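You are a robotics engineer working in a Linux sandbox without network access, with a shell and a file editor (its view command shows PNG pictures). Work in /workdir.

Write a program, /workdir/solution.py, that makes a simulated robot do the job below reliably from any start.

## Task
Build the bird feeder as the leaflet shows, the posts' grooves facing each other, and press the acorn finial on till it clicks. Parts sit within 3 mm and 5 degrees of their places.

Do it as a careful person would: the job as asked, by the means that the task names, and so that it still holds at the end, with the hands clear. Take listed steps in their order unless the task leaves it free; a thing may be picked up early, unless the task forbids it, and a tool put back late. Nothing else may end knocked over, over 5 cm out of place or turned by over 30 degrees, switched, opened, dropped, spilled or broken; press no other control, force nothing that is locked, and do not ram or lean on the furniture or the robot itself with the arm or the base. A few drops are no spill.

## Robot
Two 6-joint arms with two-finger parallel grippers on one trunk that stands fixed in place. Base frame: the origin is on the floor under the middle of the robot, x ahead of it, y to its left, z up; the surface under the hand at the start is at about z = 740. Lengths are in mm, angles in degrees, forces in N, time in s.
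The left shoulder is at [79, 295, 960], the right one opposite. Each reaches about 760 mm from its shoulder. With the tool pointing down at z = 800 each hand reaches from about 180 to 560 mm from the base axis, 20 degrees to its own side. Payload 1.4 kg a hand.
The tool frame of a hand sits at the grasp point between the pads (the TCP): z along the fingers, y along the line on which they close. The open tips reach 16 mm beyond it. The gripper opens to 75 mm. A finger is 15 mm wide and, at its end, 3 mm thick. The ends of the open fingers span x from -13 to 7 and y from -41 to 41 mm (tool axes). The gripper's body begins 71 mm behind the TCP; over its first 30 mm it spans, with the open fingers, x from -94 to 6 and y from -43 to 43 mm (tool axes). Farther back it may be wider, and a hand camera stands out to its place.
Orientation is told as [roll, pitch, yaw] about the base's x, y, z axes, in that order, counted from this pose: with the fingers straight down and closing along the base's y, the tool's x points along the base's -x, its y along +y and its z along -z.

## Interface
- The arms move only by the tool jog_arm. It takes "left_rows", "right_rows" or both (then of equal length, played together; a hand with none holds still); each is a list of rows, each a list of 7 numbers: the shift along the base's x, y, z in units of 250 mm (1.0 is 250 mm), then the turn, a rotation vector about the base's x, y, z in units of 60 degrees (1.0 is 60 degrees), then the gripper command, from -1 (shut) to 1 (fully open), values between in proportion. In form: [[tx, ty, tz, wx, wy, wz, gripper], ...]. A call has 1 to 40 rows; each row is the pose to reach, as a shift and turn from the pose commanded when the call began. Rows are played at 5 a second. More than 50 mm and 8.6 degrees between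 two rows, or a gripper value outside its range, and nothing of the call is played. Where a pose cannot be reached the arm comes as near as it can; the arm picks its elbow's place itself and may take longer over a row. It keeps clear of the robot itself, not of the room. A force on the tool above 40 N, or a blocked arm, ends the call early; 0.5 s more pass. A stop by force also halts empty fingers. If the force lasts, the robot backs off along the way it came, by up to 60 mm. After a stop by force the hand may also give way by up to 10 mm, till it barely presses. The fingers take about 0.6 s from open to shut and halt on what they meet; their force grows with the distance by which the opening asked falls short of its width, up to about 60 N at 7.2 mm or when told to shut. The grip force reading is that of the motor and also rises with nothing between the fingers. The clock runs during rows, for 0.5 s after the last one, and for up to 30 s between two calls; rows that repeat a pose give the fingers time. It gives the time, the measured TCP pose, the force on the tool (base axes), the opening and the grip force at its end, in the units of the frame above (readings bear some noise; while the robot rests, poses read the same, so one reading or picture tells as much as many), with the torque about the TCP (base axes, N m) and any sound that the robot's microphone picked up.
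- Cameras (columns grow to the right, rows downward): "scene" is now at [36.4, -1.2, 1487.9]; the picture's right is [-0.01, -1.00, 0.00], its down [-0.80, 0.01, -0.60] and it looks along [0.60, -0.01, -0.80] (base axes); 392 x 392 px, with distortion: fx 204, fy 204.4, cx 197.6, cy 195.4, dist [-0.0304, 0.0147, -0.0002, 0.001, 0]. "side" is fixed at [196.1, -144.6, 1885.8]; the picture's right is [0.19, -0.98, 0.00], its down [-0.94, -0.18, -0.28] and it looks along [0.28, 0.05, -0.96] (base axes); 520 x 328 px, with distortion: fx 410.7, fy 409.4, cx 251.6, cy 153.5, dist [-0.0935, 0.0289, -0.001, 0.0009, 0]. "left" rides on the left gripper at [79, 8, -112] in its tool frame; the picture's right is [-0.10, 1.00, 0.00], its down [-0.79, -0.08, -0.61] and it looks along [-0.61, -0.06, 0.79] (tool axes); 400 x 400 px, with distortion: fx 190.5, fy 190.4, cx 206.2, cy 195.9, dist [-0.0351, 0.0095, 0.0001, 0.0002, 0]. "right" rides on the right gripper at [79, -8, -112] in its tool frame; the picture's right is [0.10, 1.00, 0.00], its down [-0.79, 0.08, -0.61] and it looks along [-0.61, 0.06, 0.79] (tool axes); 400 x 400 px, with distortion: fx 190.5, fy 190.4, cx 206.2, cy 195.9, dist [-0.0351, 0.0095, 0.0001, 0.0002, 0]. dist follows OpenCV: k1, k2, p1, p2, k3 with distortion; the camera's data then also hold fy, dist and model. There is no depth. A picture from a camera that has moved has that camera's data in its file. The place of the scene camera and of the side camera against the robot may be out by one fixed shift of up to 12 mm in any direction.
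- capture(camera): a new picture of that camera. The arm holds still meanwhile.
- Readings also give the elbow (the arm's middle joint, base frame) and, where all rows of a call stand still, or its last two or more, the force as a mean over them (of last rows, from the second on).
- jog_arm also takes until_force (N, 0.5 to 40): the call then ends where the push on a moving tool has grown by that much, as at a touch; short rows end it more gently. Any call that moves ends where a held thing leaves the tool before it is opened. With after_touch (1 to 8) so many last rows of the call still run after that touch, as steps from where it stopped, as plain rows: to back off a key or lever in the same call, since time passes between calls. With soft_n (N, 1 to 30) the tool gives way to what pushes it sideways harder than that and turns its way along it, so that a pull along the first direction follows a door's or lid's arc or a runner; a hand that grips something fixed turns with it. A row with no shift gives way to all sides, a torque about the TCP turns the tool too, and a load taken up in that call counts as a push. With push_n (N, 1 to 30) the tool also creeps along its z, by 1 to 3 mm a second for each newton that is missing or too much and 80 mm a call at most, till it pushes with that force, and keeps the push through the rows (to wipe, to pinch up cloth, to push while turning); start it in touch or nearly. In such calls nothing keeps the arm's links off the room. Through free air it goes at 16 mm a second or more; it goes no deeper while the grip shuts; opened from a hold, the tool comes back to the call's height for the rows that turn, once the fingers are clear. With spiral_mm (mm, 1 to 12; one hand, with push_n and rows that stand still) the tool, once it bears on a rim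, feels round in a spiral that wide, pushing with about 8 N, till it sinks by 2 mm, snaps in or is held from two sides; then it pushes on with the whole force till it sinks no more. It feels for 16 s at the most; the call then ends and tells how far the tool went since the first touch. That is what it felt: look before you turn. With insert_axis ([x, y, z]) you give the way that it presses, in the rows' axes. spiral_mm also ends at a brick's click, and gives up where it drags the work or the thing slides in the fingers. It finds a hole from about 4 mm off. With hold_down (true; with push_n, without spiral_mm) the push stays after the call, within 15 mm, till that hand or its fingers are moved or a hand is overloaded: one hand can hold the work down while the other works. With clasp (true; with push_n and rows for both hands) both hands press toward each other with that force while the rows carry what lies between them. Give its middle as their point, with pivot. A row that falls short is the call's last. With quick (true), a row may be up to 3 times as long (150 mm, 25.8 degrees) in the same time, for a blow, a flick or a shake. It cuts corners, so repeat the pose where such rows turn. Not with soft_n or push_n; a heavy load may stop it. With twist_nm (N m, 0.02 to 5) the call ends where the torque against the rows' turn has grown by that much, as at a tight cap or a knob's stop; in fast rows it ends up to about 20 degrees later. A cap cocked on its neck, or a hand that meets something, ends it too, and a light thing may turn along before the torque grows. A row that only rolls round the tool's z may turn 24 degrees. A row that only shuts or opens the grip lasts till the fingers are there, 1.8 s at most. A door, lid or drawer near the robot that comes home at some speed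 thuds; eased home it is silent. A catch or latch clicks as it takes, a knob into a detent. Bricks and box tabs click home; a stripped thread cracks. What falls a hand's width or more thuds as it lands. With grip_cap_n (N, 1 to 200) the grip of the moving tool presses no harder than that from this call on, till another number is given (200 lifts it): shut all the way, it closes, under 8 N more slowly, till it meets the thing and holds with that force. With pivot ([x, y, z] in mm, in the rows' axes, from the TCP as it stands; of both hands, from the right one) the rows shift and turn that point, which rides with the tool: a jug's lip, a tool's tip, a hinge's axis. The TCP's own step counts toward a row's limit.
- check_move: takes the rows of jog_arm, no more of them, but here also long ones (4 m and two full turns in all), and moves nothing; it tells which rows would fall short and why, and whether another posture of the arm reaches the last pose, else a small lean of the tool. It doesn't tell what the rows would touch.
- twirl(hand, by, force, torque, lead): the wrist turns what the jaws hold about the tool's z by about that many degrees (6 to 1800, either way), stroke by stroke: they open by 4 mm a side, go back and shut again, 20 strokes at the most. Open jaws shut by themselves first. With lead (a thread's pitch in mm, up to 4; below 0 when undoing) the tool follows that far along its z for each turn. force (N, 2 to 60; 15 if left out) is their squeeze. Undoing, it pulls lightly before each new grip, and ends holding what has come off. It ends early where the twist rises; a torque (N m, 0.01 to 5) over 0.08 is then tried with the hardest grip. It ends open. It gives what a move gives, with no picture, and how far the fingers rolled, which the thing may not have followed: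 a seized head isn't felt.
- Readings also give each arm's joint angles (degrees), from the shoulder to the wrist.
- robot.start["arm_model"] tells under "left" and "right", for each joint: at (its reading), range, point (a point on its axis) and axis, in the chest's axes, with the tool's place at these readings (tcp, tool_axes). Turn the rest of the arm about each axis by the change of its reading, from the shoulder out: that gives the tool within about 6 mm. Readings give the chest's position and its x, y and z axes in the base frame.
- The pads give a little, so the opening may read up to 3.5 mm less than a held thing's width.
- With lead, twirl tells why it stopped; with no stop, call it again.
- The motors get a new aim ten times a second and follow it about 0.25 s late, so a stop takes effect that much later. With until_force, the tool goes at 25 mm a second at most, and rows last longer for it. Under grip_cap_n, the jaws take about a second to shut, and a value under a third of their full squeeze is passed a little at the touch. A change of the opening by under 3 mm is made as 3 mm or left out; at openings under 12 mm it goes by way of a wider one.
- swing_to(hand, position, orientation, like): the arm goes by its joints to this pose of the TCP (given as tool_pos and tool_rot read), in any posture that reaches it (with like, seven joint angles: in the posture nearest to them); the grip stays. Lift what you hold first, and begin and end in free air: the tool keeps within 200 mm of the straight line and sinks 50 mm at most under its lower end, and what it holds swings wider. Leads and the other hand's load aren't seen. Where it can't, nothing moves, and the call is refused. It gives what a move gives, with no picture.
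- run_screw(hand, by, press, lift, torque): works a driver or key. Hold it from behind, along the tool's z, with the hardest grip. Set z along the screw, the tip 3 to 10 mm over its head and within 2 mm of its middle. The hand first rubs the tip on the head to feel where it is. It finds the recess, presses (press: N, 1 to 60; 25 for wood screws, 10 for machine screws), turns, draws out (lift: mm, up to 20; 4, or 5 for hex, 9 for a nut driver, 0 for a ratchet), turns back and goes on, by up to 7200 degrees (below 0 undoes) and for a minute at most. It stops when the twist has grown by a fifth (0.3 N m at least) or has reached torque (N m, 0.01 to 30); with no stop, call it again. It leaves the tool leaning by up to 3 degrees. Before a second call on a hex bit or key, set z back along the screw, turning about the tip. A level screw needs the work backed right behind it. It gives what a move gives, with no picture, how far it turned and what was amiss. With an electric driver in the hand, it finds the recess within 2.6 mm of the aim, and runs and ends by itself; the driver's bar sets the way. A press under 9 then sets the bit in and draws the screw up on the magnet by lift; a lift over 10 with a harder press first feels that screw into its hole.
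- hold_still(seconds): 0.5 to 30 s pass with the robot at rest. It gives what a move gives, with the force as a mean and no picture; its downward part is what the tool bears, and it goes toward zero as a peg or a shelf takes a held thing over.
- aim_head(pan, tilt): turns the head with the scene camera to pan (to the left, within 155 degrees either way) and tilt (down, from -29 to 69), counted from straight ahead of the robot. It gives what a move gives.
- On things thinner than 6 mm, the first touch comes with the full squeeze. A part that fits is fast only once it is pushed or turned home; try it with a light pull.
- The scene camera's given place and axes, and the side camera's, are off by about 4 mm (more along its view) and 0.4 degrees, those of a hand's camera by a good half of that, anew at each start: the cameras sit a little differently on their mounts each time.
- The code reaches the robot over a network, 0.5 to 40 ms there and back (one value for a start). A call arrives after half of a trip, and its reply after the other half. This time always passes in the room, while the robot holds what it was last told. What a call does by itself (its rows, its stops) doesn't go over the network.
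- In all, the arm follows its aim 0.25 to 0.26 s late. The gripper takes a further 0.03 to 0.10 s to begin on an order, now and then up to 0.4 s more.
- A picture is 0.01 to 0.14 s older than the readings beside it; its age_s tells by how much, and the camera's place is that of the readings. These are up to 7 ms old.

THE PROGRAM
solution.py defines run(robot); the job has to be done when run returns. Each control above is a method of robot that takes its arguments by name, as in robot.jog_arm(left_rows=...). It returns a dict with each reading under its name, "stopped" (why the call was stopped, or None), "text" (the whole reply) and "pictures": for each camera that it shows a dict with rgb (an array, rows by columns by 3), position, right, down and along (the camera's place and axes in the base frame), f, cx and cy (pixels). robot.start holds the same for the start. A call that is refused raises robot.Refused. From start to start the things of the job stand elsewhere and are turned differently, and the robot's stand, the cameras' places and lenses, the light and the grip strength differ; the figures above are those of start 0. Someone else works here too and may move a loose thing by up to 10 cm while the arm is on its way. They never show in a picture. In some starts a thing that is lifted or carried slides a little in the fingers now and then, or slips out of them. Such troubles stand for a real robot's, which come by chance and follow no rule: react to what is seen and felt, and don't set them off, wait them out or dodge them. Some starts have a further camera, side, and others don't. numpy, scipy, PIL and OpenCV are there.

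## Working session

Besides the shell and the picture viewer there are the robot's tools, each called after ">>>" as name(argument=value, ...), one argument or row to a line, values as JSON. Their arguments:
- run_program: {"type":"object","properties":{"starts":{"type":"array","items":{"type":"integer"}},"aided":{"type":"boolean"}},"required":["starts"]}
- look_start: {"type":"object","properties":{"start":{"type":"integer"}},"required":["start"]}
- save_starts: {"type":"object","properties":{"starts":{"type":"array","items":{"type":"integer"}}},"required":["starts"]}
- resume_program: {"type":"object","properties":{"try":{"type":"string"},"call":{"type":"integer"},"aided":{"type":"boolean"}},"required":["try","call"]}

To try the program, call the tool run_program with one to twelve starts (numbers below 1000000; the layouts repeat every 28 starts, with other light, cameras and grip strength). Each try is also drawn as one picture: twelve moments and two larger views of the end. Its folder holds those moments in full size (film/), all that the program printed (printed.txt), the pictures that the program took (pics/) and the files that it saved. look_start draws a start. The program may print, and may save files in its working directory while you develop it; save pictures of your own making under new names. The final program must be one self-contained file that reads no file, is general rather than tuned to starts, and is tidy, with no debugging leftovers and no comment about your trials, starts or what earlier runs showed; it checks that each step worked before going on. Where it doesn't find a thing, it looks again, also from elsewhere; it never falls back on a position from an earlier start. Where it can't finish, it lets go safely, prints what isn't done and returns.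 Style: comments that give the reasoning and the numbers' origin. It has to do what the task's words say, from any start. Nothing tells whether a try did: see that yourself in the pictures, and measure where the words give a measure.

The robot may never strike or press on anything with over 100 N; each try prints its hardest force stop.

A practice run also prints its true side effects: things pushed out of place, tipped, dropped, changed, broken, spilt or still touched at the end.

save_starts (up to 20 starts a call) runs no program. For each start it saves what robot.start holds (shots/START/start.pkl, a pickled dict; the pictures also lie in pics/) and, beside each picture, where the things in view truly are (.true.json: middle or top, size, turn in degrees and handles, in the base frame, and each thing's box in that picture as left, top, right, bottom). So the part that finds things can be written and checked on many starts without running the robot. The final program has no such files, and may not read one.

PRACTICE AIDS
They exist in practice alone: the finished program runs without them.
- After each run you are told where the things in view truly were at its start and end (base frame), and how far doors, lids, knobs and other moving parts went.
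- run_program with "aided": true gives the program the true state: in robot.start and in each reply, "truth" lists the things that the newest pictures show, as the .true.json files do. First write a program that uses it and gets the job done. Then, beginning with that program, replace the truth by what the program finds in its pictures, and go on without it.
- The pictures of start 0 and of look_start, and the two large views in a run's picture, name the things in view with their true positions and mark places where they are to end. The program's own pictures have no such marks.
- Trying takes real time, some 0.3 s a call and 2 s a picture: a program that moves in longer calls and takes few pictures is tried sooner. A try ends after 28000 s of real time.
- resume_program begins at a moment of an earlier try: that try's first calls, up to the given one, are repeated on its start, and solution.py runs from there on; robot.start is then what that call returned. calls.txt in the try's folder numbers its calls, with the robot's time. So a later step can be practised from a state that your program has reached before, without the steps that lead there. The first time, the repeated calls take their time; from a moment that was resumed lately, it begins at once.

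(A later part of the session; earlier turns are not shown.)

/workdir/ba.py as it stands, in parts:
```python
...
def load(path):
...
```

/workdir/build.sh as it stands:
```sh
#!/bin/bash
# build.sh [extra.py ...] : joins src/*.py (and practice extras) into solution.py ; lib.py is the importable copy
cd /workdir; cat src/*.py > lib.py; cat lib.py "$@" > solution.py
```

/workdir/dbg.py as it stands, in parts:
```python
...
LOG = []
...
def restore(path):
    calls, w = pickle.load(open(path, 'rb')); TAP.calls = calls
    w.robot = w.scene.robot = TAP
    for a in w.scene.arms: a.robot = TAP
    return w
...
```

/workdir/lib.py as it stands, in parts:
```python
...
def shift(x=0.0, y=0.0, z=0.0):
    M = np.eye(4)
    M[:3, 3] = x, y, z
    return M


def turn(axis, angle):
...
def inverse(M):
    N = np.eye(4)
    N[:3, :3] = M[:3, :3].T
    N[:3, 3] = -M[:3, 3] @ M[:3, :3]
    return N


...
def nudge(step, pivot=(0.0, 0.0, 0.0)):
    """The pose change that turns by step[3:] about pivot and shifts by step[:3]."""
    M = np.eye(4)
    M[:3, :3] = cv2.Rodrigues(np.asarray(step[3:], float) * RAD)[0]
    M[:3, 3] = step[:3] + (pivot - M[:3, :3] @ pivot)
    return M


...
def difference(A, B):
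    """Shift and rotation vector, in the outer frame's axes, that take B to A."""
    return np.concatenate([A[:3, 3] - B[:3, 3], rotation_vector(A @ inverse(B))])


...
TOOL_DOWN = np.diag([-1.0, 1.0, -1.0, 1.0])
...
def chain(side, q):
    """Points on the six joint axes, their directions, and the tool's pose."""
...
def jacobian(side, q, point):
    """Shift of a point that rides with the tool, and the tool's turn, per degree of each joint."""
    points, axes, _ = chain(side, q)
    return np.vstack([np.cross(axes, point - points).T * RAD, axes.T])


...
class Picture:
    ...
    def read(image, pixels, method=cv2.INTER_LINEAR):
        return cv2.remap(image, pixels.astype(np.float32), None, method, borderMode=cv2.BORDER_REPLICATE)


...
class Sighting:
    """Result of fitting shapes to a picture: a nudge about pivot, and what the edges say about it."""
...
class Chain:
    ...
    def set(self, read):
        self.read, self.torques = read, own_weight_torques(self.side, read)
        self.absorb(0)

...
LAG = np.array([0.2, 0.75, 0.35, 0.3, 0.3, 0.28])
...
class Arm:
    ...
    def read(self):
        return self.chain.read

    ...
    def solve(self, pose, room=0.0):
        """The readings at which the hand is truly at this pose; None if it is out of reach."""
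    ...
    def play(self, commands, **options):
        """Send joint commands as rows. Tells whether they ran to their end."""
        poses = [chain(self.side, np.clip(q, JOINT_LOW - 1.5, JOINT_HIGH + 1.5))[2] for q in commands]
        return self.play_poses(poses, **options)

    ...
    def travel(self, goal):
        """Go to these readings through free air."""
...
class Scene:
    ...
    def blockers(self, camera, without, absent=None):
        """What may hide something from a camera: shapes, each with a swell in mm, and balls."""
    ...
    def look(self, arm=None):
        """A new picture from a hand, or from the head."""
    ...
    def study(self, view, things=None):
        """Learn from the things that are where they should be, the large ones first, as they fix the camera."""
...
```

View /workdir/v/a.png

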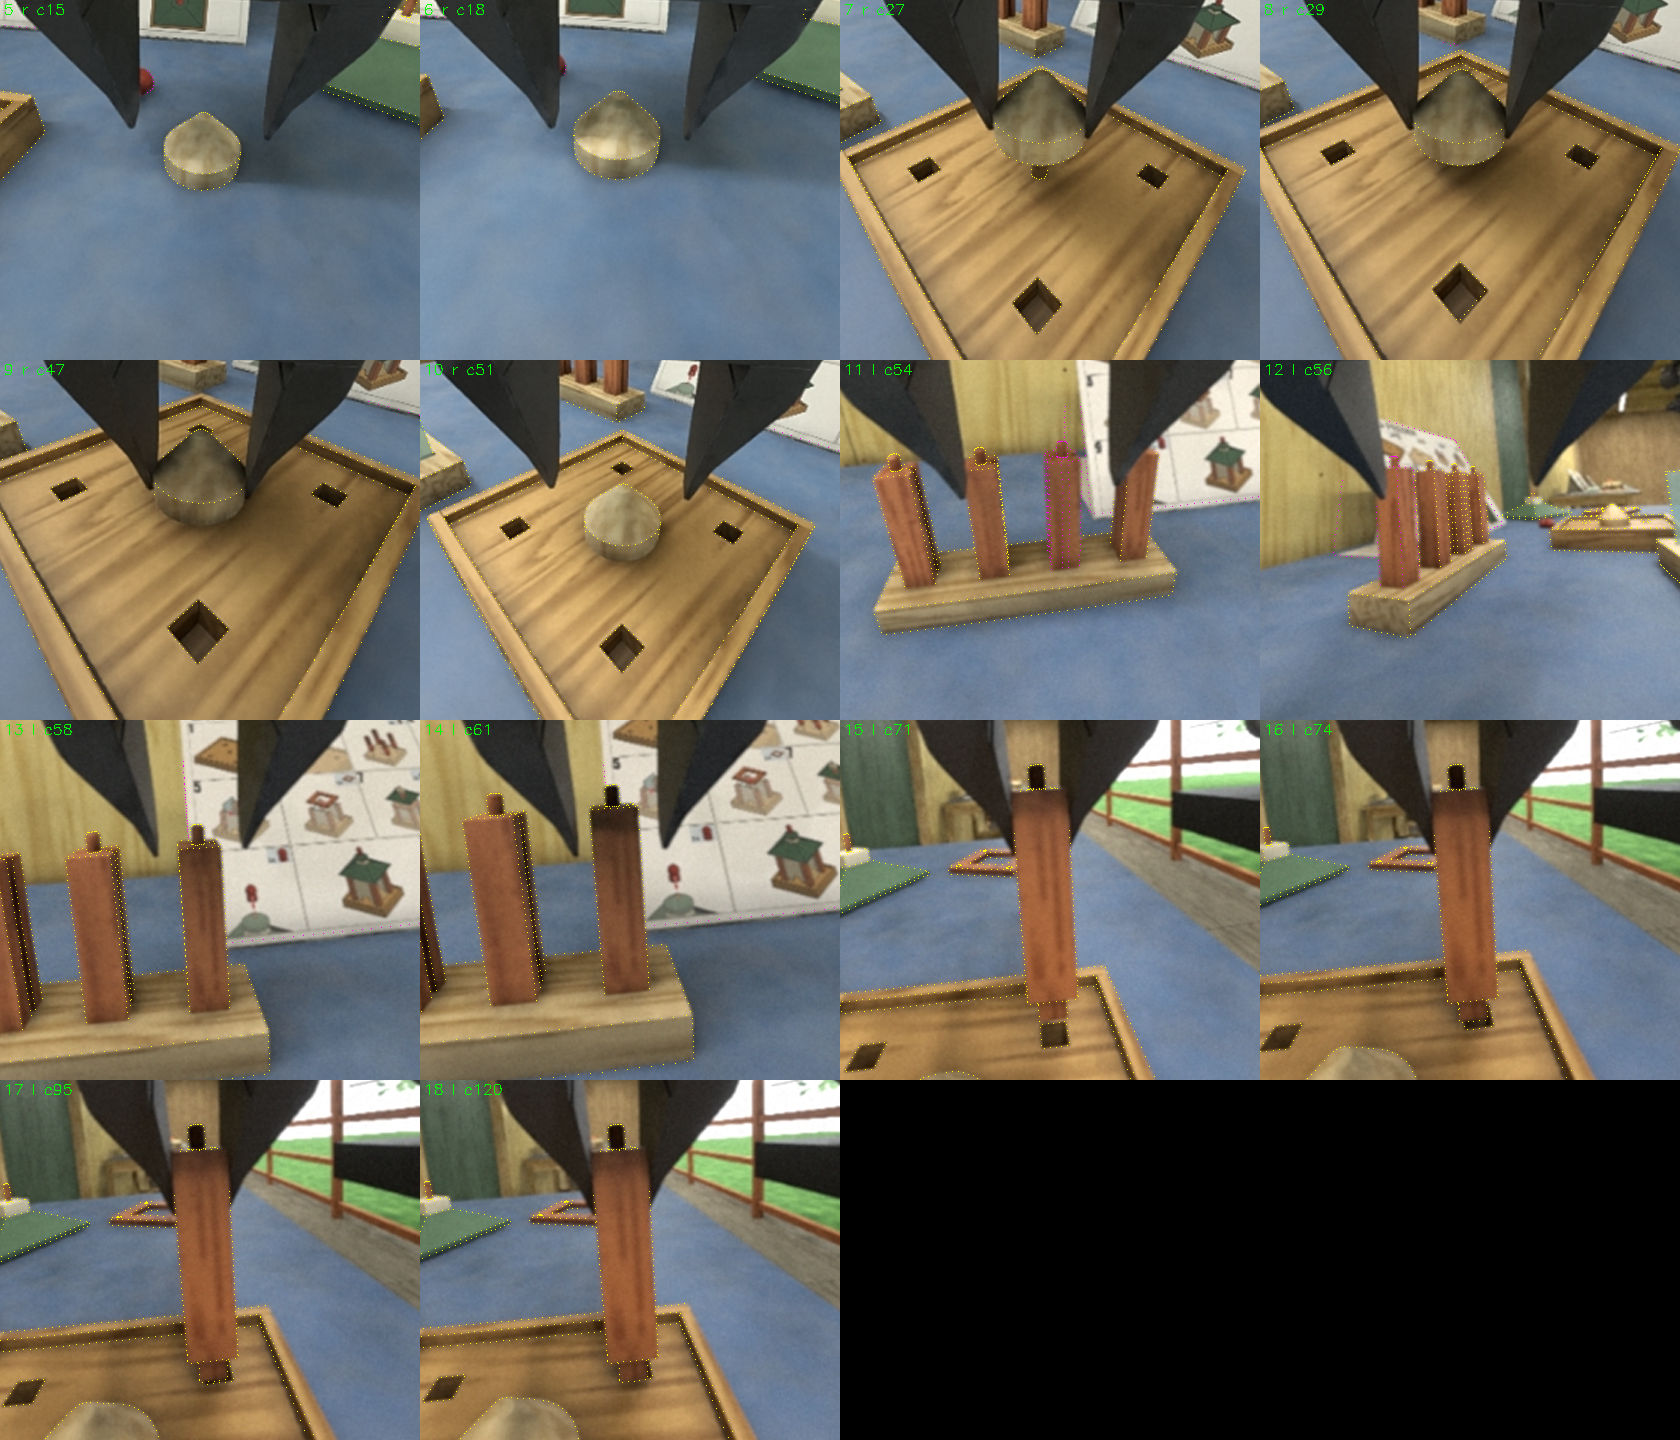

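```bash
cd /workdir && cat > prog.py <<'E'
def practice(robot):
    w = restore('/workdir/runs/009_start0/ck_survey.pkl'); sc = w.scene; arm = sc.left; rng = np.random.default_rng(1)
    q0 = arm.solve(shift(440, -20, 850) @ turn('z', -60) @ turn('y', -30) @ TOOL_DOWN)
    arm.travel(q0); sc.study(sc.look(arm)); rec = []
    for k in range(48):
        q = q0 + rng.normal(0, .6, 6)
        if k < 24: cmds = [q + LAG * np.sign(q - arm.read)] * 2
        else:
            n = 8
            cmds = [q + LAG * a * (-1) ** i for i, a in enumerate(np.linspace(3.0, 1.0, n))] + [q, q]
        arm.play(cmds); r0 = arm.read.copy()
        v = sc.look(arm); rec.append((q, r0, arm.read.copy(), LOG[-1][2]['pictures']['left']))
    pickle.dump((w, rec), open('rec.pkl', 'wb'))
E
./build.sh dbg.py prog.py; head -16 runs/009_start0/calls.txt | cut -c1-100
```

```text
1 3.4 s jog_arm
2 6.1 s jog_arm
3 6.1 s capture
4 14.1 s jog_arm
5 14.1 s capture
6 18.2 s jog_arm
7 18.2 s capture
8 25.6 s jog_arm
9 29.6 s jog_arm
10 29.6 s capture
11 32.6 s jog_arm
12 32.6 s capture
13 37.5 s jog_arm
14 41.8 s jog_arm
15 41.9 s capture
16 43.1 s jog_arm
```

>>> resume_program(
  try="009_start0",
  call=13,
)

```text
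start 0: the program ran to its end; ended at 136 s after 98 calls; force stops 0; side effects: none; picture: runs/010_start0/film.png
truly, at the start (base frame, mm): feeder base middle [483.0, -33.0, 758.0], turned -1.0 degrees; seed cone middle [563.0, -239.0, 758.0], turned -150.0 degrees; grooved post middle [652.0, 326.0, 813.0], turned -88.0 degrees; grooved post middle [654.0, 266.0, 813.0], turned -88.0 degrees; grooved post middle [656.0, 206.0, 813.0], turned -88.0 degrees; grooved post middle [658.0, 146.0, 813.0], turned -88.0 degrees; port wall middle [366.0, 320.0, 797.0], turned 5.0 degrees; window pane middle [377.0, 200.0, 797.0], turned 5.0 degrees; port wall middle [372.0, 260.0, 797.0], turned 5.0 degrees; window pane middle [383.0, 141.0, 797.0], turned 5.0 degrees; top frame middle [487.0, -485.0, 746.0], turned -113.0 degrees; feeder roof middle [709.0, -407.0, 787.0], turned 60.0 degrees; round cupola roof middle [420.0, -267.0, 749.0], turned -95.0 degrees; acorn finial middle [623.0, -171.0, 752.0], turned -22.0 degrees; panel rack middle [374.0, 230.0, 754.0], turned -85.0 degrees; post rack middle [655.0, 236.0, 753.0], turned -88.0 degrees
truly, at the end (base frame, mm): feeder base middle [483.0, -33.0, 758.0], turned -1.0 degrees; seed cone middle [563.0, -239.0, 758.0], turned -150.0 degrees; grooved post middle [652.0, 326.0, 813.0], turned -88.0 degrees; grooved post middle [654.0, 266.0, 813.0], turned -88.0 degrees; grooved post middle [656.0, 206.0, 813.0], turned -88.0 degrees; grooved post middle [658.0, 146.0, 813.0], turned -88.0 degrees; port wall middle [366.0, 320.0, 797.0], turned 5.0 degrees; window pane middle [377.0, 200.0, 797.0], turned 5.0 degrees; port wall middle [372.0, 260.0, 797.0], turned 5.0 degrees; window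 pane middle [383.0, 141.0, 797.0], turned 5.0 degrees; top frame middle [487.0, -485.0, 746.0], turned -113.0 degrees; feeder roof middle [709.0, -407.0, 787.0], turned 60.0 degrees; round cupola roof middle [420.0, -267.0, 749.0], turned -95.0 degrees; acorn finial middle [623.0, -171.0, 752.0], turned -22.0 degrees; panel rack middle [374.0, 230.0, 754.0], turned -85.0 degrees; post rack middle [655.0, 236.0, 753.0], turned -88.0 degrees
calls 111 pics 49 sim 136 real 85 cpu 1
```

```bash
cd /workdir && cat > ld.py <<'E'
import sys,pickle,lib
sys.modules['solmod']=lib
class Tap: pass
lib.Tap=Tap
from lib import *
np.set_printoptions(precision=2,suppress=True,linewidth=190)
E
cat > an8.py <<'E'
from ld import *
w,rec=pickle.load(open('runs/010_start0/rec.pkl','rb')); sc=w.scene; arm=sc.left
Q=np.array([r[0] for r in rec]); R=np.array([r[1] for r in rec]); R2=np.array([r[2] for r in rec])
J=jacobian(1,Q[0],chain(1,Q[0])[2][:3,3])
for name,s in(('lead',slice(0,24)),('dither',slice(24,48))):
    e=R[s]-Q[s]; print(name,'mean',e.mean(0),'sd',e.std(0),'tcp sd',(e@J.T).std(0))
print('creep',np.abs(R2-R).mean(0))
T=[]
for q,r0,r,shot in rec:
    pic=Picture(shot,arm.grey); arm.chain.set(r); cam=arm.camera.pose; piv=sc.base.middle
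    mem=[(t.shape,t.pose) for t in (sc.base,sc.roof,sc.frame,sc.cone,sc.cupola)]
    s=Sighting(pic,cam,mem,*sc.blockers(arm.camera,[sc.base,sc.roof,sc.frame,sc.cone,sc.cupola]),piv,np.diag([9,9,9,.5,.5,.5]),sc.rng)
    tool=inverse(nudge(s.step,piv))@arm.pose
    T.append(np.r_[arm.solve(tool)-r,difference(tool,arm.pose)])
T=np.array(T); print('true-read sd joints',T[:24,:6].std(0),T[24:,:6].std(0),'\ncart',T[:24,6:].std(0),T[24:,6:].std(0))
D=np.sign(np.diff(R2,axis=0))
for j in range(6):
    print(j,'dir coeff',np.polyfit(D[:23,j],T[1:24,j],1)[0].round(3), T[1:24,j][np.argsort(np.diff(R2,axis=0)[:23,j])])
E
python an8.py
```

```text
lead mean [ 0.03  0.02  0.17 -0.03  0.04  0.03] sd [0.09 0.23 0.25 0.28 0.13 0.15] tcp sd [0.88 1.06 1.98 0.22 0.27 0.15]
dither mean [-0.03  0.16  0.04  0.03  0.06 -0.05] sd [0.09 0.21 0.38 0.36 0.11 0.1 ] tcp sd [0.96 0.73 1.38 0.15 0.17 0.09]
creep [0.11 0.28 0.43 0.11 0.04 0.12]
true-read sd joints [0.13 0.05 0.07 0.07 0.07 0.04] [0.06 0.03 0.06 0.06 0.03 0.03] 
cart [0.87 0.94 0.27 0.05 0.06 0.17] [0.37 0.38 0.11 0.02 0.03 0.05]
0 dir coeff -0.129 [ 0.09  0.03  0.    0.03  0.06  0.05  0.09  0.04  0.03  0.    0.04  0.05  0.05 -0.23 -0.19 -0.19 -0.25 -0.27 -0.16 -0.2  -0.23 -0.23 -0.2 ]
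1 dir coeff -0.036 [ 0.06 -0.08 -0.03  0.01 -0.02 -0.05  0.02  0.02  0.03 -0.   -0.01 -0.04 -0.   -0.04 -0.08 -0.1  -0.03 -0.08 -0.18 -0.05 -0.06 -0.07 -0.08]
2 dir coeff -0.005 [ 0.27  0.08  0.1   0.12  0.04  0.26  0.1   0.13 -0.09  0.03  0.09  0.17  0.16  0.08  0.    0.16  0.14  0.03  0.12  0.12  0.1   0.08  0.1 ]
3 dir coeff 0.004 [-0.07 -0.02  0.05 -0.1   0.   -0.04  0.07 -0.1  -0.02  0.04 -0.11 -0.14  0.01  0.03 -0.07 -0.02 -0.08 -0.06  0.03 -0.06  0.16 -0.03 -0.15]
4 dir coeff -0.067 [0.18 0.23 0.21 0.19 0.19 0.22 0.23 0.24 0.23 0.23 0.15 0.03 0.08 0.04 0.1  0.1  0.05 0.07 0.09 0.11 0.06 0.11 0.06]
5 dir coeff -0.029 [-0.1  -0.04 -0.15 -0.1  -0.13 -0.08 -0.1  -0.1  -0.07 -0.11 -0.17 -0.14 -0.19 -0.13 -0.1  -0.13 -0.12 -0.19 -0.15 -0.18 -0.18 -0.16 -0.19]
```

```bash
cd /workdir && cat >> an8.py <<'E'
print('R2-R'); print((R2-R)[[0,1,2,3,4,5,6,7,30,31,32,33,34,35]])
for name,s in(('lead',slice(0,24)),('dither',slice(24,48))):
    e=R2[s]-Q[s]; print(name,'mean',e.mean(0),'sd',e.std(0),'tcp sd',(e@J.T).std(0), 'creep sd',(R2-R)[s].std(0))
print(Q[0])
C=pickle.load(open('runs/010_start0/calls.pkl','rb'))
print(C[4][2]['text'][:900]); print(C[5][2])
E
python an8.py | tail -n +12
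```

```text
R2-R
[[ 0.1   0.23 -0.37  0.1  -0.   -0.14]
 [ 0.11  0.28 -0.49  0.18 -0.09 -0.13]
 [ 0.14  0.25 -0.32  0.02 -0.03 -0.12]
 [ 0.08  0.28 -0.41  0.05 -0.06 -0.12]
 [ 0.1   0.27 -0.37  0.01 -0.01 -0.14]
 [ 0.14  0.26 -0.41  0.1  -0.09 -0.12]
 [ 0.11  0.36 -0.57  0.19 -0.01 -0.13]
 [ 0.12  0.38 -0.59  0.23 -0.05 -0.1 ]
 [ 0.14  0.27 -0.44  0.12 -0.07 -0.15]
 [ 0.09  0.35 -0.56  0.17  0.03 -0.08]
 [ 0.13  0.22 -0.3   0.04 -0.08 -0.16]
 [ 0.1   0.36 -0.53  0.19  0.02 -0.1 ]
 [ 0.11  0.32 -0.48  0.1  -0.03 -0.1 ]
 [ 0.1   0.29 -0.47  0.14  0.03 -0.09]]
lead mean [ 0.14  0.3  -0.26  0.08 -0.   -0.09] sd [0.08 0.23 0.26 0.29 0.12 0.14] tcp sd [0.78 1.07 1.95 0.22 0.26 0.15] creep sd [0.02 0.04 0.08 0.07 0.04 0.03]
dither mean [ 0.08  0.45 -0.4   0.15  0.03 -0.17] sd [0.09 0.21 0.39 0.34 0.1  0.08] tcp sd [0.99 0.77 1.35 0.14 0.16 0.09] creep sd [0.02 0.05 0.09 0.07 0.04 0.04]
[-38.17  42.41  79.36  33.26  -8.79 -17.36]
t: 44.9
left_tool_pos: [439.3, -21.1, 842.0]
left_tool_rot: [-1.4, -25.7, -57.3]
left_ft_force: [1.6, -0.8, -0.7]
left_torque: [0.02, -0.02, -0.01]
left_finger_gap: 75.0
left_grip_force: 0.0
left_joint angles: [38.6, 42.1, 0.0, 79.5, 34.3, 80.6, -17.0]
left_elbow: [214.0, 177.0, 1156.1]
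right_tool_pos: [197.0, -509.0, 992.1]
right_tool_rot: [-0.1, -0.7, -55.2]
right_ft_force: [-0.9, -0.1, 0.4]
right_torque: [0.02, 0.02, 0.0]
right_finger_gap: 75.0
right_grip_force: 0.0
right_joint angles: [-56.5, 4.0, 0.0, 97.6, 77.7, 90.0, -1.3]
right_elbow: [80.9, -332.1, 1222.9]
left joints allow a turn about the tool's z of: [100.0, -140.0]
chest position: [0.1, 0.1, 959.9]
chest axes: [[1.0, 0.0, 0.0], [0.0, 1.0, 0.0], [0.0, 0.0, 1.0]]
head pan, tilt: [-0.8, 52.8]
{'stopped': None, 'text': 'taken', 'taken': ''}
```

```bash
cd /workdir && ls && wc -l src/*.py
```

```text
an1.py
an2.py
an3.py
an4.py
an5.py
an6.py
an7.py
an8.py
armfit.py
ba.py
ba2.py
ba26.pkl
ba26b.pkl
build.sh
dbg.py
explib.py
kin0.py
lay.py
ld.py
lib.py
models0.py
pics
prog.py
runs
sheet.py
shots
show.py
solution.py
src
start0
startcams.pkl
t_gamma.py
t_plan.py
t_scene.py
t_sheet.py
t_track.py
t_why.py
v
vis.py
  161 src/10_geometry.py
  220 src/20_shapes.py
  344 src/30_picture.py
  140 src/40_estimate.py
  255 src/50_arm.py
  254 src/60_scene.py
  144 src/70_plan.py
  100 src/80_skills.py
 1618 total
```

```bash
cd /workdir && cat src/10_geometry.py src/20_shapes.py
```

```text
import functools
import itertools
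import math

import cv2
import numpy as np
from scipy.spatial import ConvexHull

# ---------------------------------------------------------------------------
# Geometry. Poses are 4 x 4 matrices; lengths in mm, angles in degrees.
# ---------------------------------------------------------------------------

RAD = math.pi / 180
UP = np.array([0.0, 0.0, 1.0])
CORNERS = ((1, 1), (-1, 1), (-1, -1), (1, -1))


def shift(x=0.0, y=0.0, z=0.0):
    M = np.eye(4)
    M[:3, 3] = x, y, z
    return M


def turn(axis, angle):
    i, j = {"x": (1, 2), "y": (2, 0), "z": (0, 1)}[axis]
    M = np.eye(4)
    M[i, i] = M[j, j] = math.cos(angle * RAD)
    M[j, i] = math.sin(angle * RAD)
    M[i, j] = -M[j, i]
    return M


def inverse(M):
    N = np.eye(4)
    N[:3, :3] = M[:3, :3].T
    N[:3, 3] = -M[:3, 3] @ M[:3, :3]
    return N


def carry(M, points):
    return np.asarray(points) @ M[:3, :3].T + M[:3, 3]


def nudge(step, pivot=(0.0, 0.0, 0.0)):
    """The pose change that turns by step[3:] about pivot and shifts by step[:3]."""
    M = np.eye(4)
    M[:3, :3] = cv2.Rodrigues(np.asarray(step[3:], float) * RAD)[0]
    M[:3, 3] = step[:3] + (pivot - M[:3, :3] @ pivot)
    return M


def rotation_vector(M):
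    R = M[:3, :3]
    axis = np.array([R[2, 1] - R[1, 2], R[0, 2] - R[2, 0], R[1, 0] - R[0, 1]]) / 2
    sine, cosine = np.linalg.norm(axis), (np.trace(R) - 1) / 2
    if sine < 1e-6:
        return axis / RAD if cosine > 0 else cv2.Rodrigues(R.copy())[0].ravel() / RAD
    return axis / sine * math.atan2(sine, cosine) / RAD


def difference(A, B):
    """Shift and rotation vector, in the outer frame's axes, that take B to A."""
    return np.concatenate([A[:3, 3] - B[:3, 3], rotation_vector(A @ inverse(B))])


def blend(A, B, share):
    return nudge(difference(B, A) * share, A[:3, 3]) @ A


def angle_between(u, v):
    return math.acos(np.clip(u @ v / np.linalg.norm(u) / np.linalg.norm(v), -1, 1)) / RAD


def heading(M):
    return math.atan2(M[1, 0], M[0, 0]) / RAD


def cross_matrix(v):
    return np.array([[0, -v[2], v[1]], [v[2], 0, -v[0]], [-v[1], v[0], 0]])


def twists(frame):
    """Twists about the world's origin for unit shifts along, and turns about, a frame's axes."""
    out = np.zeros((6, 6))
    out[:3, :3] = out[3:, 3:] = frame[:3, :3]
    out[:3, 3:] = cross_matrix(frame[:3, 3]) @ frame[:3, :3] * RAD
    return out


# ---------------------------------------------------------------------------
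# Arm kinematics. Lengths and ranges are those of robot.start["arm_model"];
# signs are chosen so that one set of formulas serves both arms.
# ---------------------------------------------------------------------------

TOOL_DOWN = np.diag([-1.0, 1.0, -1.0, 1.0])
WRIST_TO_TCP = np.array([44.0, 0.0, 166.3])
UPPER_ARM, FOREARM, FOREARM_BEND, WRIST_LINK = 264.0, math.hypot(245, 60), math.atan2(60, 245), 74.0
# The elbow is straight at 13.8 degrees and is kept from it, as it would flip there.
JOINT_LOW = np.array([-140.0, -88.0, 18.0, -88.0, -88.0, -118.0])
JOINT_HIGH = np.array([140.0, 118.0, 175.0, 88.0, 88.0, 118.0])


def from_roll_pitch_yaw(position, angles):
    return shift(*position) @ turn("z", angles[2]) @ turn("y", angles[1]) @ turn("x", angles[0]) @ TOOL_DOWN


def chain(side, q):
    """Points on the six joint axes, their directions, and the tool's pose."""
    waist = shift(60, 300 * side, 960) @ turn("z", q[0])
    upper = waist @ shift(20) @ turn("y", q[1])
    fore = upper @ shift(z=UPPER_ARM) @ turn("y", q[2] - 90)
    link = fore @ shift(245, 0, 60) @ turn("y", q[3] - 90)
    wrist = link @ shift(z=-WRIST_LINK) @ turn("x", q[4])
    tool = wrist @ turn("z", q[5]) @ TOOL_DOWN @ shift(*WRIST_TO_TCP)
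    points = np.array([M[:3, 3] for M in (waist, upper, fore, link, wrist, wrist)])
    axes = np.array([UP, upper[:3, 1], fore[:3, 1], link[:3, 1], wrist[:3, 0], wrist[:3, 2]])
    return points, axes, tool


def jacobian(side, q, point):
    """Shift of a point that rides with the tool, and the tool's turn, per degree of each joint."""
    points, axes, _ = chain(side, q)
    return np.vstack([np.cross(axes, point - points).T * RAD, axes.T])


def joint_angles(side, tool):
    """Closed-form inverse of chain(), elbow up; None beyond the arm's length."""
    x, y, z = tool[:3, 3] - tool[:3, :3] @ WRIST_TO_TCP - (60, 300 * side, 960)
    yaw = math.atan2(y, x) / RAD
    M = turn("z", -yaw) @ tool @ TOOL_DOWN
    pitch = math.atan2(M[0, 2], M[2, 2])
    out = math.hypot(x, y) - 20 + WRIST_LINK * math.sin(pitch)
    up = z + WRIST_LINK * math.cos(pitch)
    cosine = (out ** 2 + up ** 2 - UPPER_ARM ** 2 - FOREARM ** 2) / (2 * UPPER_ARM * FOREARM)
    if abs(cosine) > 1:
        return None
    bend = math.acos(cosine)
    shoulder = math.atan2(out, up) - math.atan2(FOREARM * math.sin(bend), UPPER_ARM + FOREARM * cosine)
    elbow = bend + FOREARM_BEND
    rest = (shoulder, elbow, pitch + math.pi - shoulder - elbow,
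            math.asin(max(-1.0, min(1.0, -M[1, 2]))), math.atan2(M[1, 0], M[1, 1]))
    return np.array([yaw] + [a / RAD for a in rest])


def own_weight_torques(side, q):
    """Torques (N m) of the arm's weight about its joints; rough masses do, they only shape the sag."""
    points, axes, tool = chain(side, q)
    masses = ((1.5, (points[1] + points[2]) / 2), (1.0, (points[2] + points[3]) / 2),
              (0.45, (points[3] + points[4]) / 2), (1.2, carry(tool, (-40, 0, -105))))
    torques = np.zeros(6)
    for link, (mass, centre) in zip((2, 3, 4, 6), masses):
        lever = centre - points[:link]
        torques[:link] += mass * 0.00981 * (lever[:, 0] * axes[:link, 1] - lever[:, 1] * axes[:link, 0])
    return torques


def joint_room(q):
    """Degrees from the nearest joint limit."""
    return min((q - JOINT_LOW).min(), (JOINT_HIGH - q).min())


# ---------------------------------------------------------------------------
# Shapes. Each is a union of convex solids (for sight lines and clearances)
# with the edges that a camera sees of it. The origin is the middle of the
# underside. Sizes were measured by fitting these edges to close-up pictures.
# ---------------------------------------------------------------------------

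MOST_FACES = 14


def square(half, z, half_y=None, at=(0, 0)):
    return np.array([(at[0] + half * i, at[1] + (half_y or half) * j, z) for i, j in CORNERS], float)


def circle(radius, z, count, at=(0, 0)):
    angles = np.arange(count) * 2 * math.pi / count
    return np.stack([at[0] + radius * np.cos(angles), at[1] + radius * np.sin(angles), np.full(count, z)], 1)


class Shape:
    def __init__(self, colour):
        self.colour = colour
        self.lines = np.zeros((0, 2, 3))
        self.lathes = []
        self.planes = np.zeros((0, MOST_FACES, 4))
        self.hulls, self.colours = [], []

    def solid(self, points, colour=None):
        faces = np.unique(ConvexHull(points).equations.round(4), axis=0)
        padded = np.tile([0.0, 0.0, 0.0, -1e4], (1, MOST_FACES, 1))
        padded[0, :len(faces)] = faces
        self.planes = np.concatenate([self.planes, padded])
        self.hulls.append(np.array(points, float))
        self.colours.append(colour or self.colour)
        self.corners = np.concatenate(self.hulls)
        self.centre = (self.corners.min(0) + self.corners.max(0)) / 2
        self.radius = np.linalg.norm(self.corners - self.centre, axis=1).max()
        return self

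    def box(self, half, low, high, half_y=None, at=(0, 0)):
        return self.solid(np.vstack([square(half, low, half_y, at), square(half, high, half_y, at)]))

    def fence(self, inner, outer, low, high):
        """Four bars round a square opening."""
        middle, half = (inner + outer) / 2, (outer - inner) / 2
        for sign in (1, -1):
            self.box(half, low, high, outer, (sign * middle, 0)).box(outer, low, high, half, (0, sign * middle))
        return self.wires(square(outer, low), square(outer, high)).wires(square(inner, low), square(inner, high))

    def loop(self, points):
        self.lines = np.concatenate([self.lines, np.stack([np.roll(points, 1, 0), points], 1)])
        return self

    def wires(self, lower, upper):
        self.lines = np.concatenate([self.lines, np.stack([lower, upper], 1)])
        self.loop(lower).loop(upper)
        self.lines = self.lines[np.sort(np.unique(self.lines, axis=0, return_index=True)[1])]
        return self

    def prism(self, lower, upper, colour=None):
        return self.wires(lower, upper).solid(np.vstack([lower, upper]), colour)

    def lathe(self, profile, creases=(), colour=None):
        """A turned body from (radius, height) pairs; creases are the pairs that show as a line."""
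        self.lathes.append((np.array([(0, profile[0][1]), *profile, (0, profile[-1][1])], float), creases))
        for lower, upper in zip(profile, profile[1:]):
            self.solid(np.vstack([circle(*lower, 12), circle(*upper, 12)]), colour)
        return self

    def edges(self, eye):
        """End points of the lines, with the outlines that turned bodies show to this eye."""
        found = [self.lines]
        away, bearing = math.hypot(eye[0], eye[1]) + 1e-6, math.atan2(eye[1], eye[0])
        count = 20
        between = (np.arange(count) + 0.5) * 2 * math.pi / count
        for profile, creases in self.lathes:
            outward, upward = np.diff(profile[:, 1]), -np.diff(profile[:, 0])
            above = upward * (eye[2] - profile[:-1, 1])
            for k in np.flatnonzero(outward):
                cosine = (profile[k, 0] - above[k] / outward[k]) / away
                if abs(cosine) < 1:
                    found.append([[(r * math.cos(a), r * math.sin(a), z) for r, z in profile[k:k + 2]]
                                  for a in (bearing + math.acos(cosine), bearing - math.acos(cosine))])
            facing = outward[:, None] * (away * np.cos(between - bearing) - profile[:-1, :1]) + above[:, None] > 0
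            for k in range(1, len(profile) - 1):
                ring = circle(profile[k, 0] / math.cos(math.pi / count) ** 0.67, profile[k, 1], count)
                shown = (facing[k - 1] != facing[k]) | (facing[k] & (k - 1 in creases))
                found.append(np.stack([ring, np.roll(ring, -1, 0)], 1)[shown])
        return np.concatenate(found)

    def heights(self, points):
        """Height of each point over each face of each solid."""
        flat = self.planes.reshape(-1, 4)
        return (points @ flat[:, :3].T + flat[:, 3]).reshape(len(points), -1, MOST_FACES)

    def entries(self, eye, points, swell=0.0):
        """Share of the way from the eye to each point at which it enters each solid (inf: never)."""
        start, end = self.heights(eye[None]) - swell, self.heights(points) - swell
        with np.errstate(divide="ignore", invalid="ignore"):
            crossing = start / (start - end)
        enter = np.where(start > 0, np.where(end > 0, 2.0, crossing), 0.0).max(2)
        leave = np.where((start <= 0) & (end > 0), crossing, 1.0).min(2)
        return np.where(enter < leave, enter, np.inf)

    def skin(self):
        """Points along the solids' edges, the closer together the smaller the shape."""
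        points, spacing = [self.corners], 4 + self.radius / 12
        for hull in self.hulls:
            lower, upper = np.split(hull, 2)
            for a, b in ((lower, upper), (lower, np.roll(lower, 1, 0)), (upper, np.roll(upper, 1, 0))):
                count = int(np.linalg.norm(a - b, axis=1).max() / spacing) + 1
                points += [a + (b - a) * k / count for k in range(1, count)]
        points = np.concatenate(points)
        return points[np.unique((points / (spacing / 3)).round(), axis=0, return_index=True)[1]]


TABLE = 740.0           # height of the table, from the task
FLOOR = 24.0            # top of the base's floor
SOCKET = 50.0           # the sockets lie this far from the base's middle, both ways
TENON = 16.0            # length of a post's tenon
POST_BODY = 100.0       # from the tenon's shoulder to the pin's foot
FRAME_THICK = 12.0
ROOF_PLUG = 8.0         # the part of the roof that sinks into the frame
ROOF_BLOCK = (47.0, 66.0)
ROOF_PIN_TOP = 94.0
CUPOLA_HIGH = 18.0
PANEL_HALF, PANEL_HIGH = 42.3, 98.0
RACK_SLOTS = (-90.0, -30.0, 30.0, 90.0)


def make_shapes():
    base = Shape("oak").box(90, 0, FLOOR).fence(82, 90, 0, 32).loop(square(82, FLOOR))
    base.lathe([(5, FLOOR), (5, 34.5), (3.7, 36)], creases=(0,))
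    for i, j in CORNERS:
        base.loop(square(7.4, FLOOR, at=(i * SOCKET, j * SOCKET)))

    # The grooves are on the post's +x and +y faces.
    top = TENON + POST_BODY
    section = [(12, 12), (2.6, 12), (2.6, 7), (-2.6, 7), (-2.6, 12), (-12, 12), (-12, -12), (12, -12),
               (12, -2.6), (7, -2.6), (7, 2.6), (12, 2.6)]
    post = Shape("cedar").box(12, TENON, top).wires(*(np.array([(x, y, z) for x, y in section]) for z in (TENON, top)))
    post.prism(square(7, 0), square(7, TENON)).lathe([(4, top), (4, 125.5), (2.8, 127)])

    frame = Shape("cedar").fence(38, 63, 0, FRAME_THICK)
    for i, j in CORNERS:
        frame.loop(circle(4.8, FRAME_THICK, 12, (i * SOCKET, j * SOCKET)))

    low, high = ROOF_BLOCK
    roof = Shape("green").prism(square(80, ROOF_PLUG), square(80, 14)).prism(square(80, 14), square(19, low))
    roof.prism(square(19, low), square(19, high), "pale").box(37, 0, ROOF_PLUG)
    roof.lathe([(4, high), (4, 92.5), (2.8, ROOF_PIN_TOP)], creases=(0,), colour="cedar")

    slab = square(PANEL_HALF, 0, 2), square(PANEL_HALF, PANEL_HIGH, 2)
    return {
        "base": base, "post": post, "frame": frame, "roof": roof,
        "wall": Shape("pale").prism(*slab),
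        "pane": Shape("glass").prism(*slab),
        "cone": Shape("pale").lathe([(24, 0), (24, 14), (4, 36)], creases=(0, 1)),
        "cupola": Shape("green").lathe([(28, 0), (28, 9), (6, CUPOLA_HIGH)], creases=(0, 1))
                                .loop(circle(4.4, CUPOLA_HIGH, 12)),
        "acorn": Shape("red").lathe([(11, 0), (11, 10), (8.4, 13), (12, 20), (11.3, 26), (2, 36)], creases=(0,)),
        "post rack": Shape("pale").prism(square(120, 0, 30), square(120, 26, 30)),
        "panel rack": Shape("pale").prism(square(120, 0, 55), square(120, 28, 55)),
        "leaflet": Shape("paper").prism(square(96, 0, 210), square(1, 265, 210, (38, 0))),
    }


SHAPES = make_shapes()


def make_finger(sign):
    """One finger in the tool's axes with its pad at y = 0, as the other hand's camera shows it."""
    # Per height z: the rear edge's x, and the thickness at the front and at the rear.
    cuts = ((16, -5, 3, 3), (0, -21, 7, 11), (-22, -44, 13, 22), (-55, -90, 22, 46))
    rings = [np.array([(7, 0, z), (7, sign * front, z), (x, sign * rear, z), (x, 0, z)], float)
             for z, x, front, rear in cuts]
    finger = Shape("dark")
    for lower, upper in zip(rings, rings[1:]):
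        finger.solid(np.vstack([lower, upper]))
    return finger


FINGERS = {sign: make_finger(sign) for sign in (1, -1)}
GRIPPER_BODY = Shape("dark").box(52, -88, -50, 52, (-44, 0)).box(29, -170, -88, 29, (-44, 0))
HAND_CAMERA = Shape("dark").box(17, -138, -102, 22, (84, 0)).box(42, -130, -110, 10, (26, 0))


class Cluster:
    """Posed shapes and balls, merged for quick clearance checks."""

    def __init__(self, members, balls=()):
        hulls = [carry(pose, hull) for shape, pose in members for hull in shape.hulls]
        self.planes = np.concatenate([shape.planes @ inverse(pose) for shape, pose in members])
        self.low, self.high = np.array([hull.min(0) for hull in hulls]), np.array([hull.max(0) for hull in hulls])
        self.skin = np.concatenate([carry(pose, shape.skin) for shape, pose in members])
        self.balls = np.reshape(balls, (-1, 4))

    def distance(self, points, limit, radii=0.0):
        """Least distance of the points (or balls) from the solids; limit if it is more than that."""
        radii = np.broadcast_to(radii, len(points))
        reach = (limit + radii)[:, None]
        inside = np.flatnonzero(((points + reach > self.low.min(0)) & (points - reach < self.high.max(0))).all(1))
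        if not len(inside):
            return limit
        upper, lower = (points + reach)[inside], (points - reach)[inside]
        solids = np.flatnonzero(((upper.max(0) > self.low) & (lower.min(0) < self.high)).all(1))
        i, j = np.nonzero(((upper[:, None] > self.low[solids]) & (lower[:, None] < self.high[solids])).all(2))
        if not len(i):
            return limit
        planes, i = self.planes[solids[j]], inside[i]
        heights = np.einsum("nfk,nk->nf", planes[..., :3], points[i]) + planes[..., 3]
        return min(limit, (heights.max(1) - radii[i]).min())

    def gap(self, other, pose, limit):
        """Clearance from another cluster that stands at this pose in this one's frame."""
        back = inverse(pose)
        gap = min(self.distance(carry(pose, other.skin), limit), other.distance(carry(back, self.skin), limit))
        return other.distance(carry(back, self.balls[:, :3]), gap, self.balls[:, 3]) if len(self.balls) else gap
```

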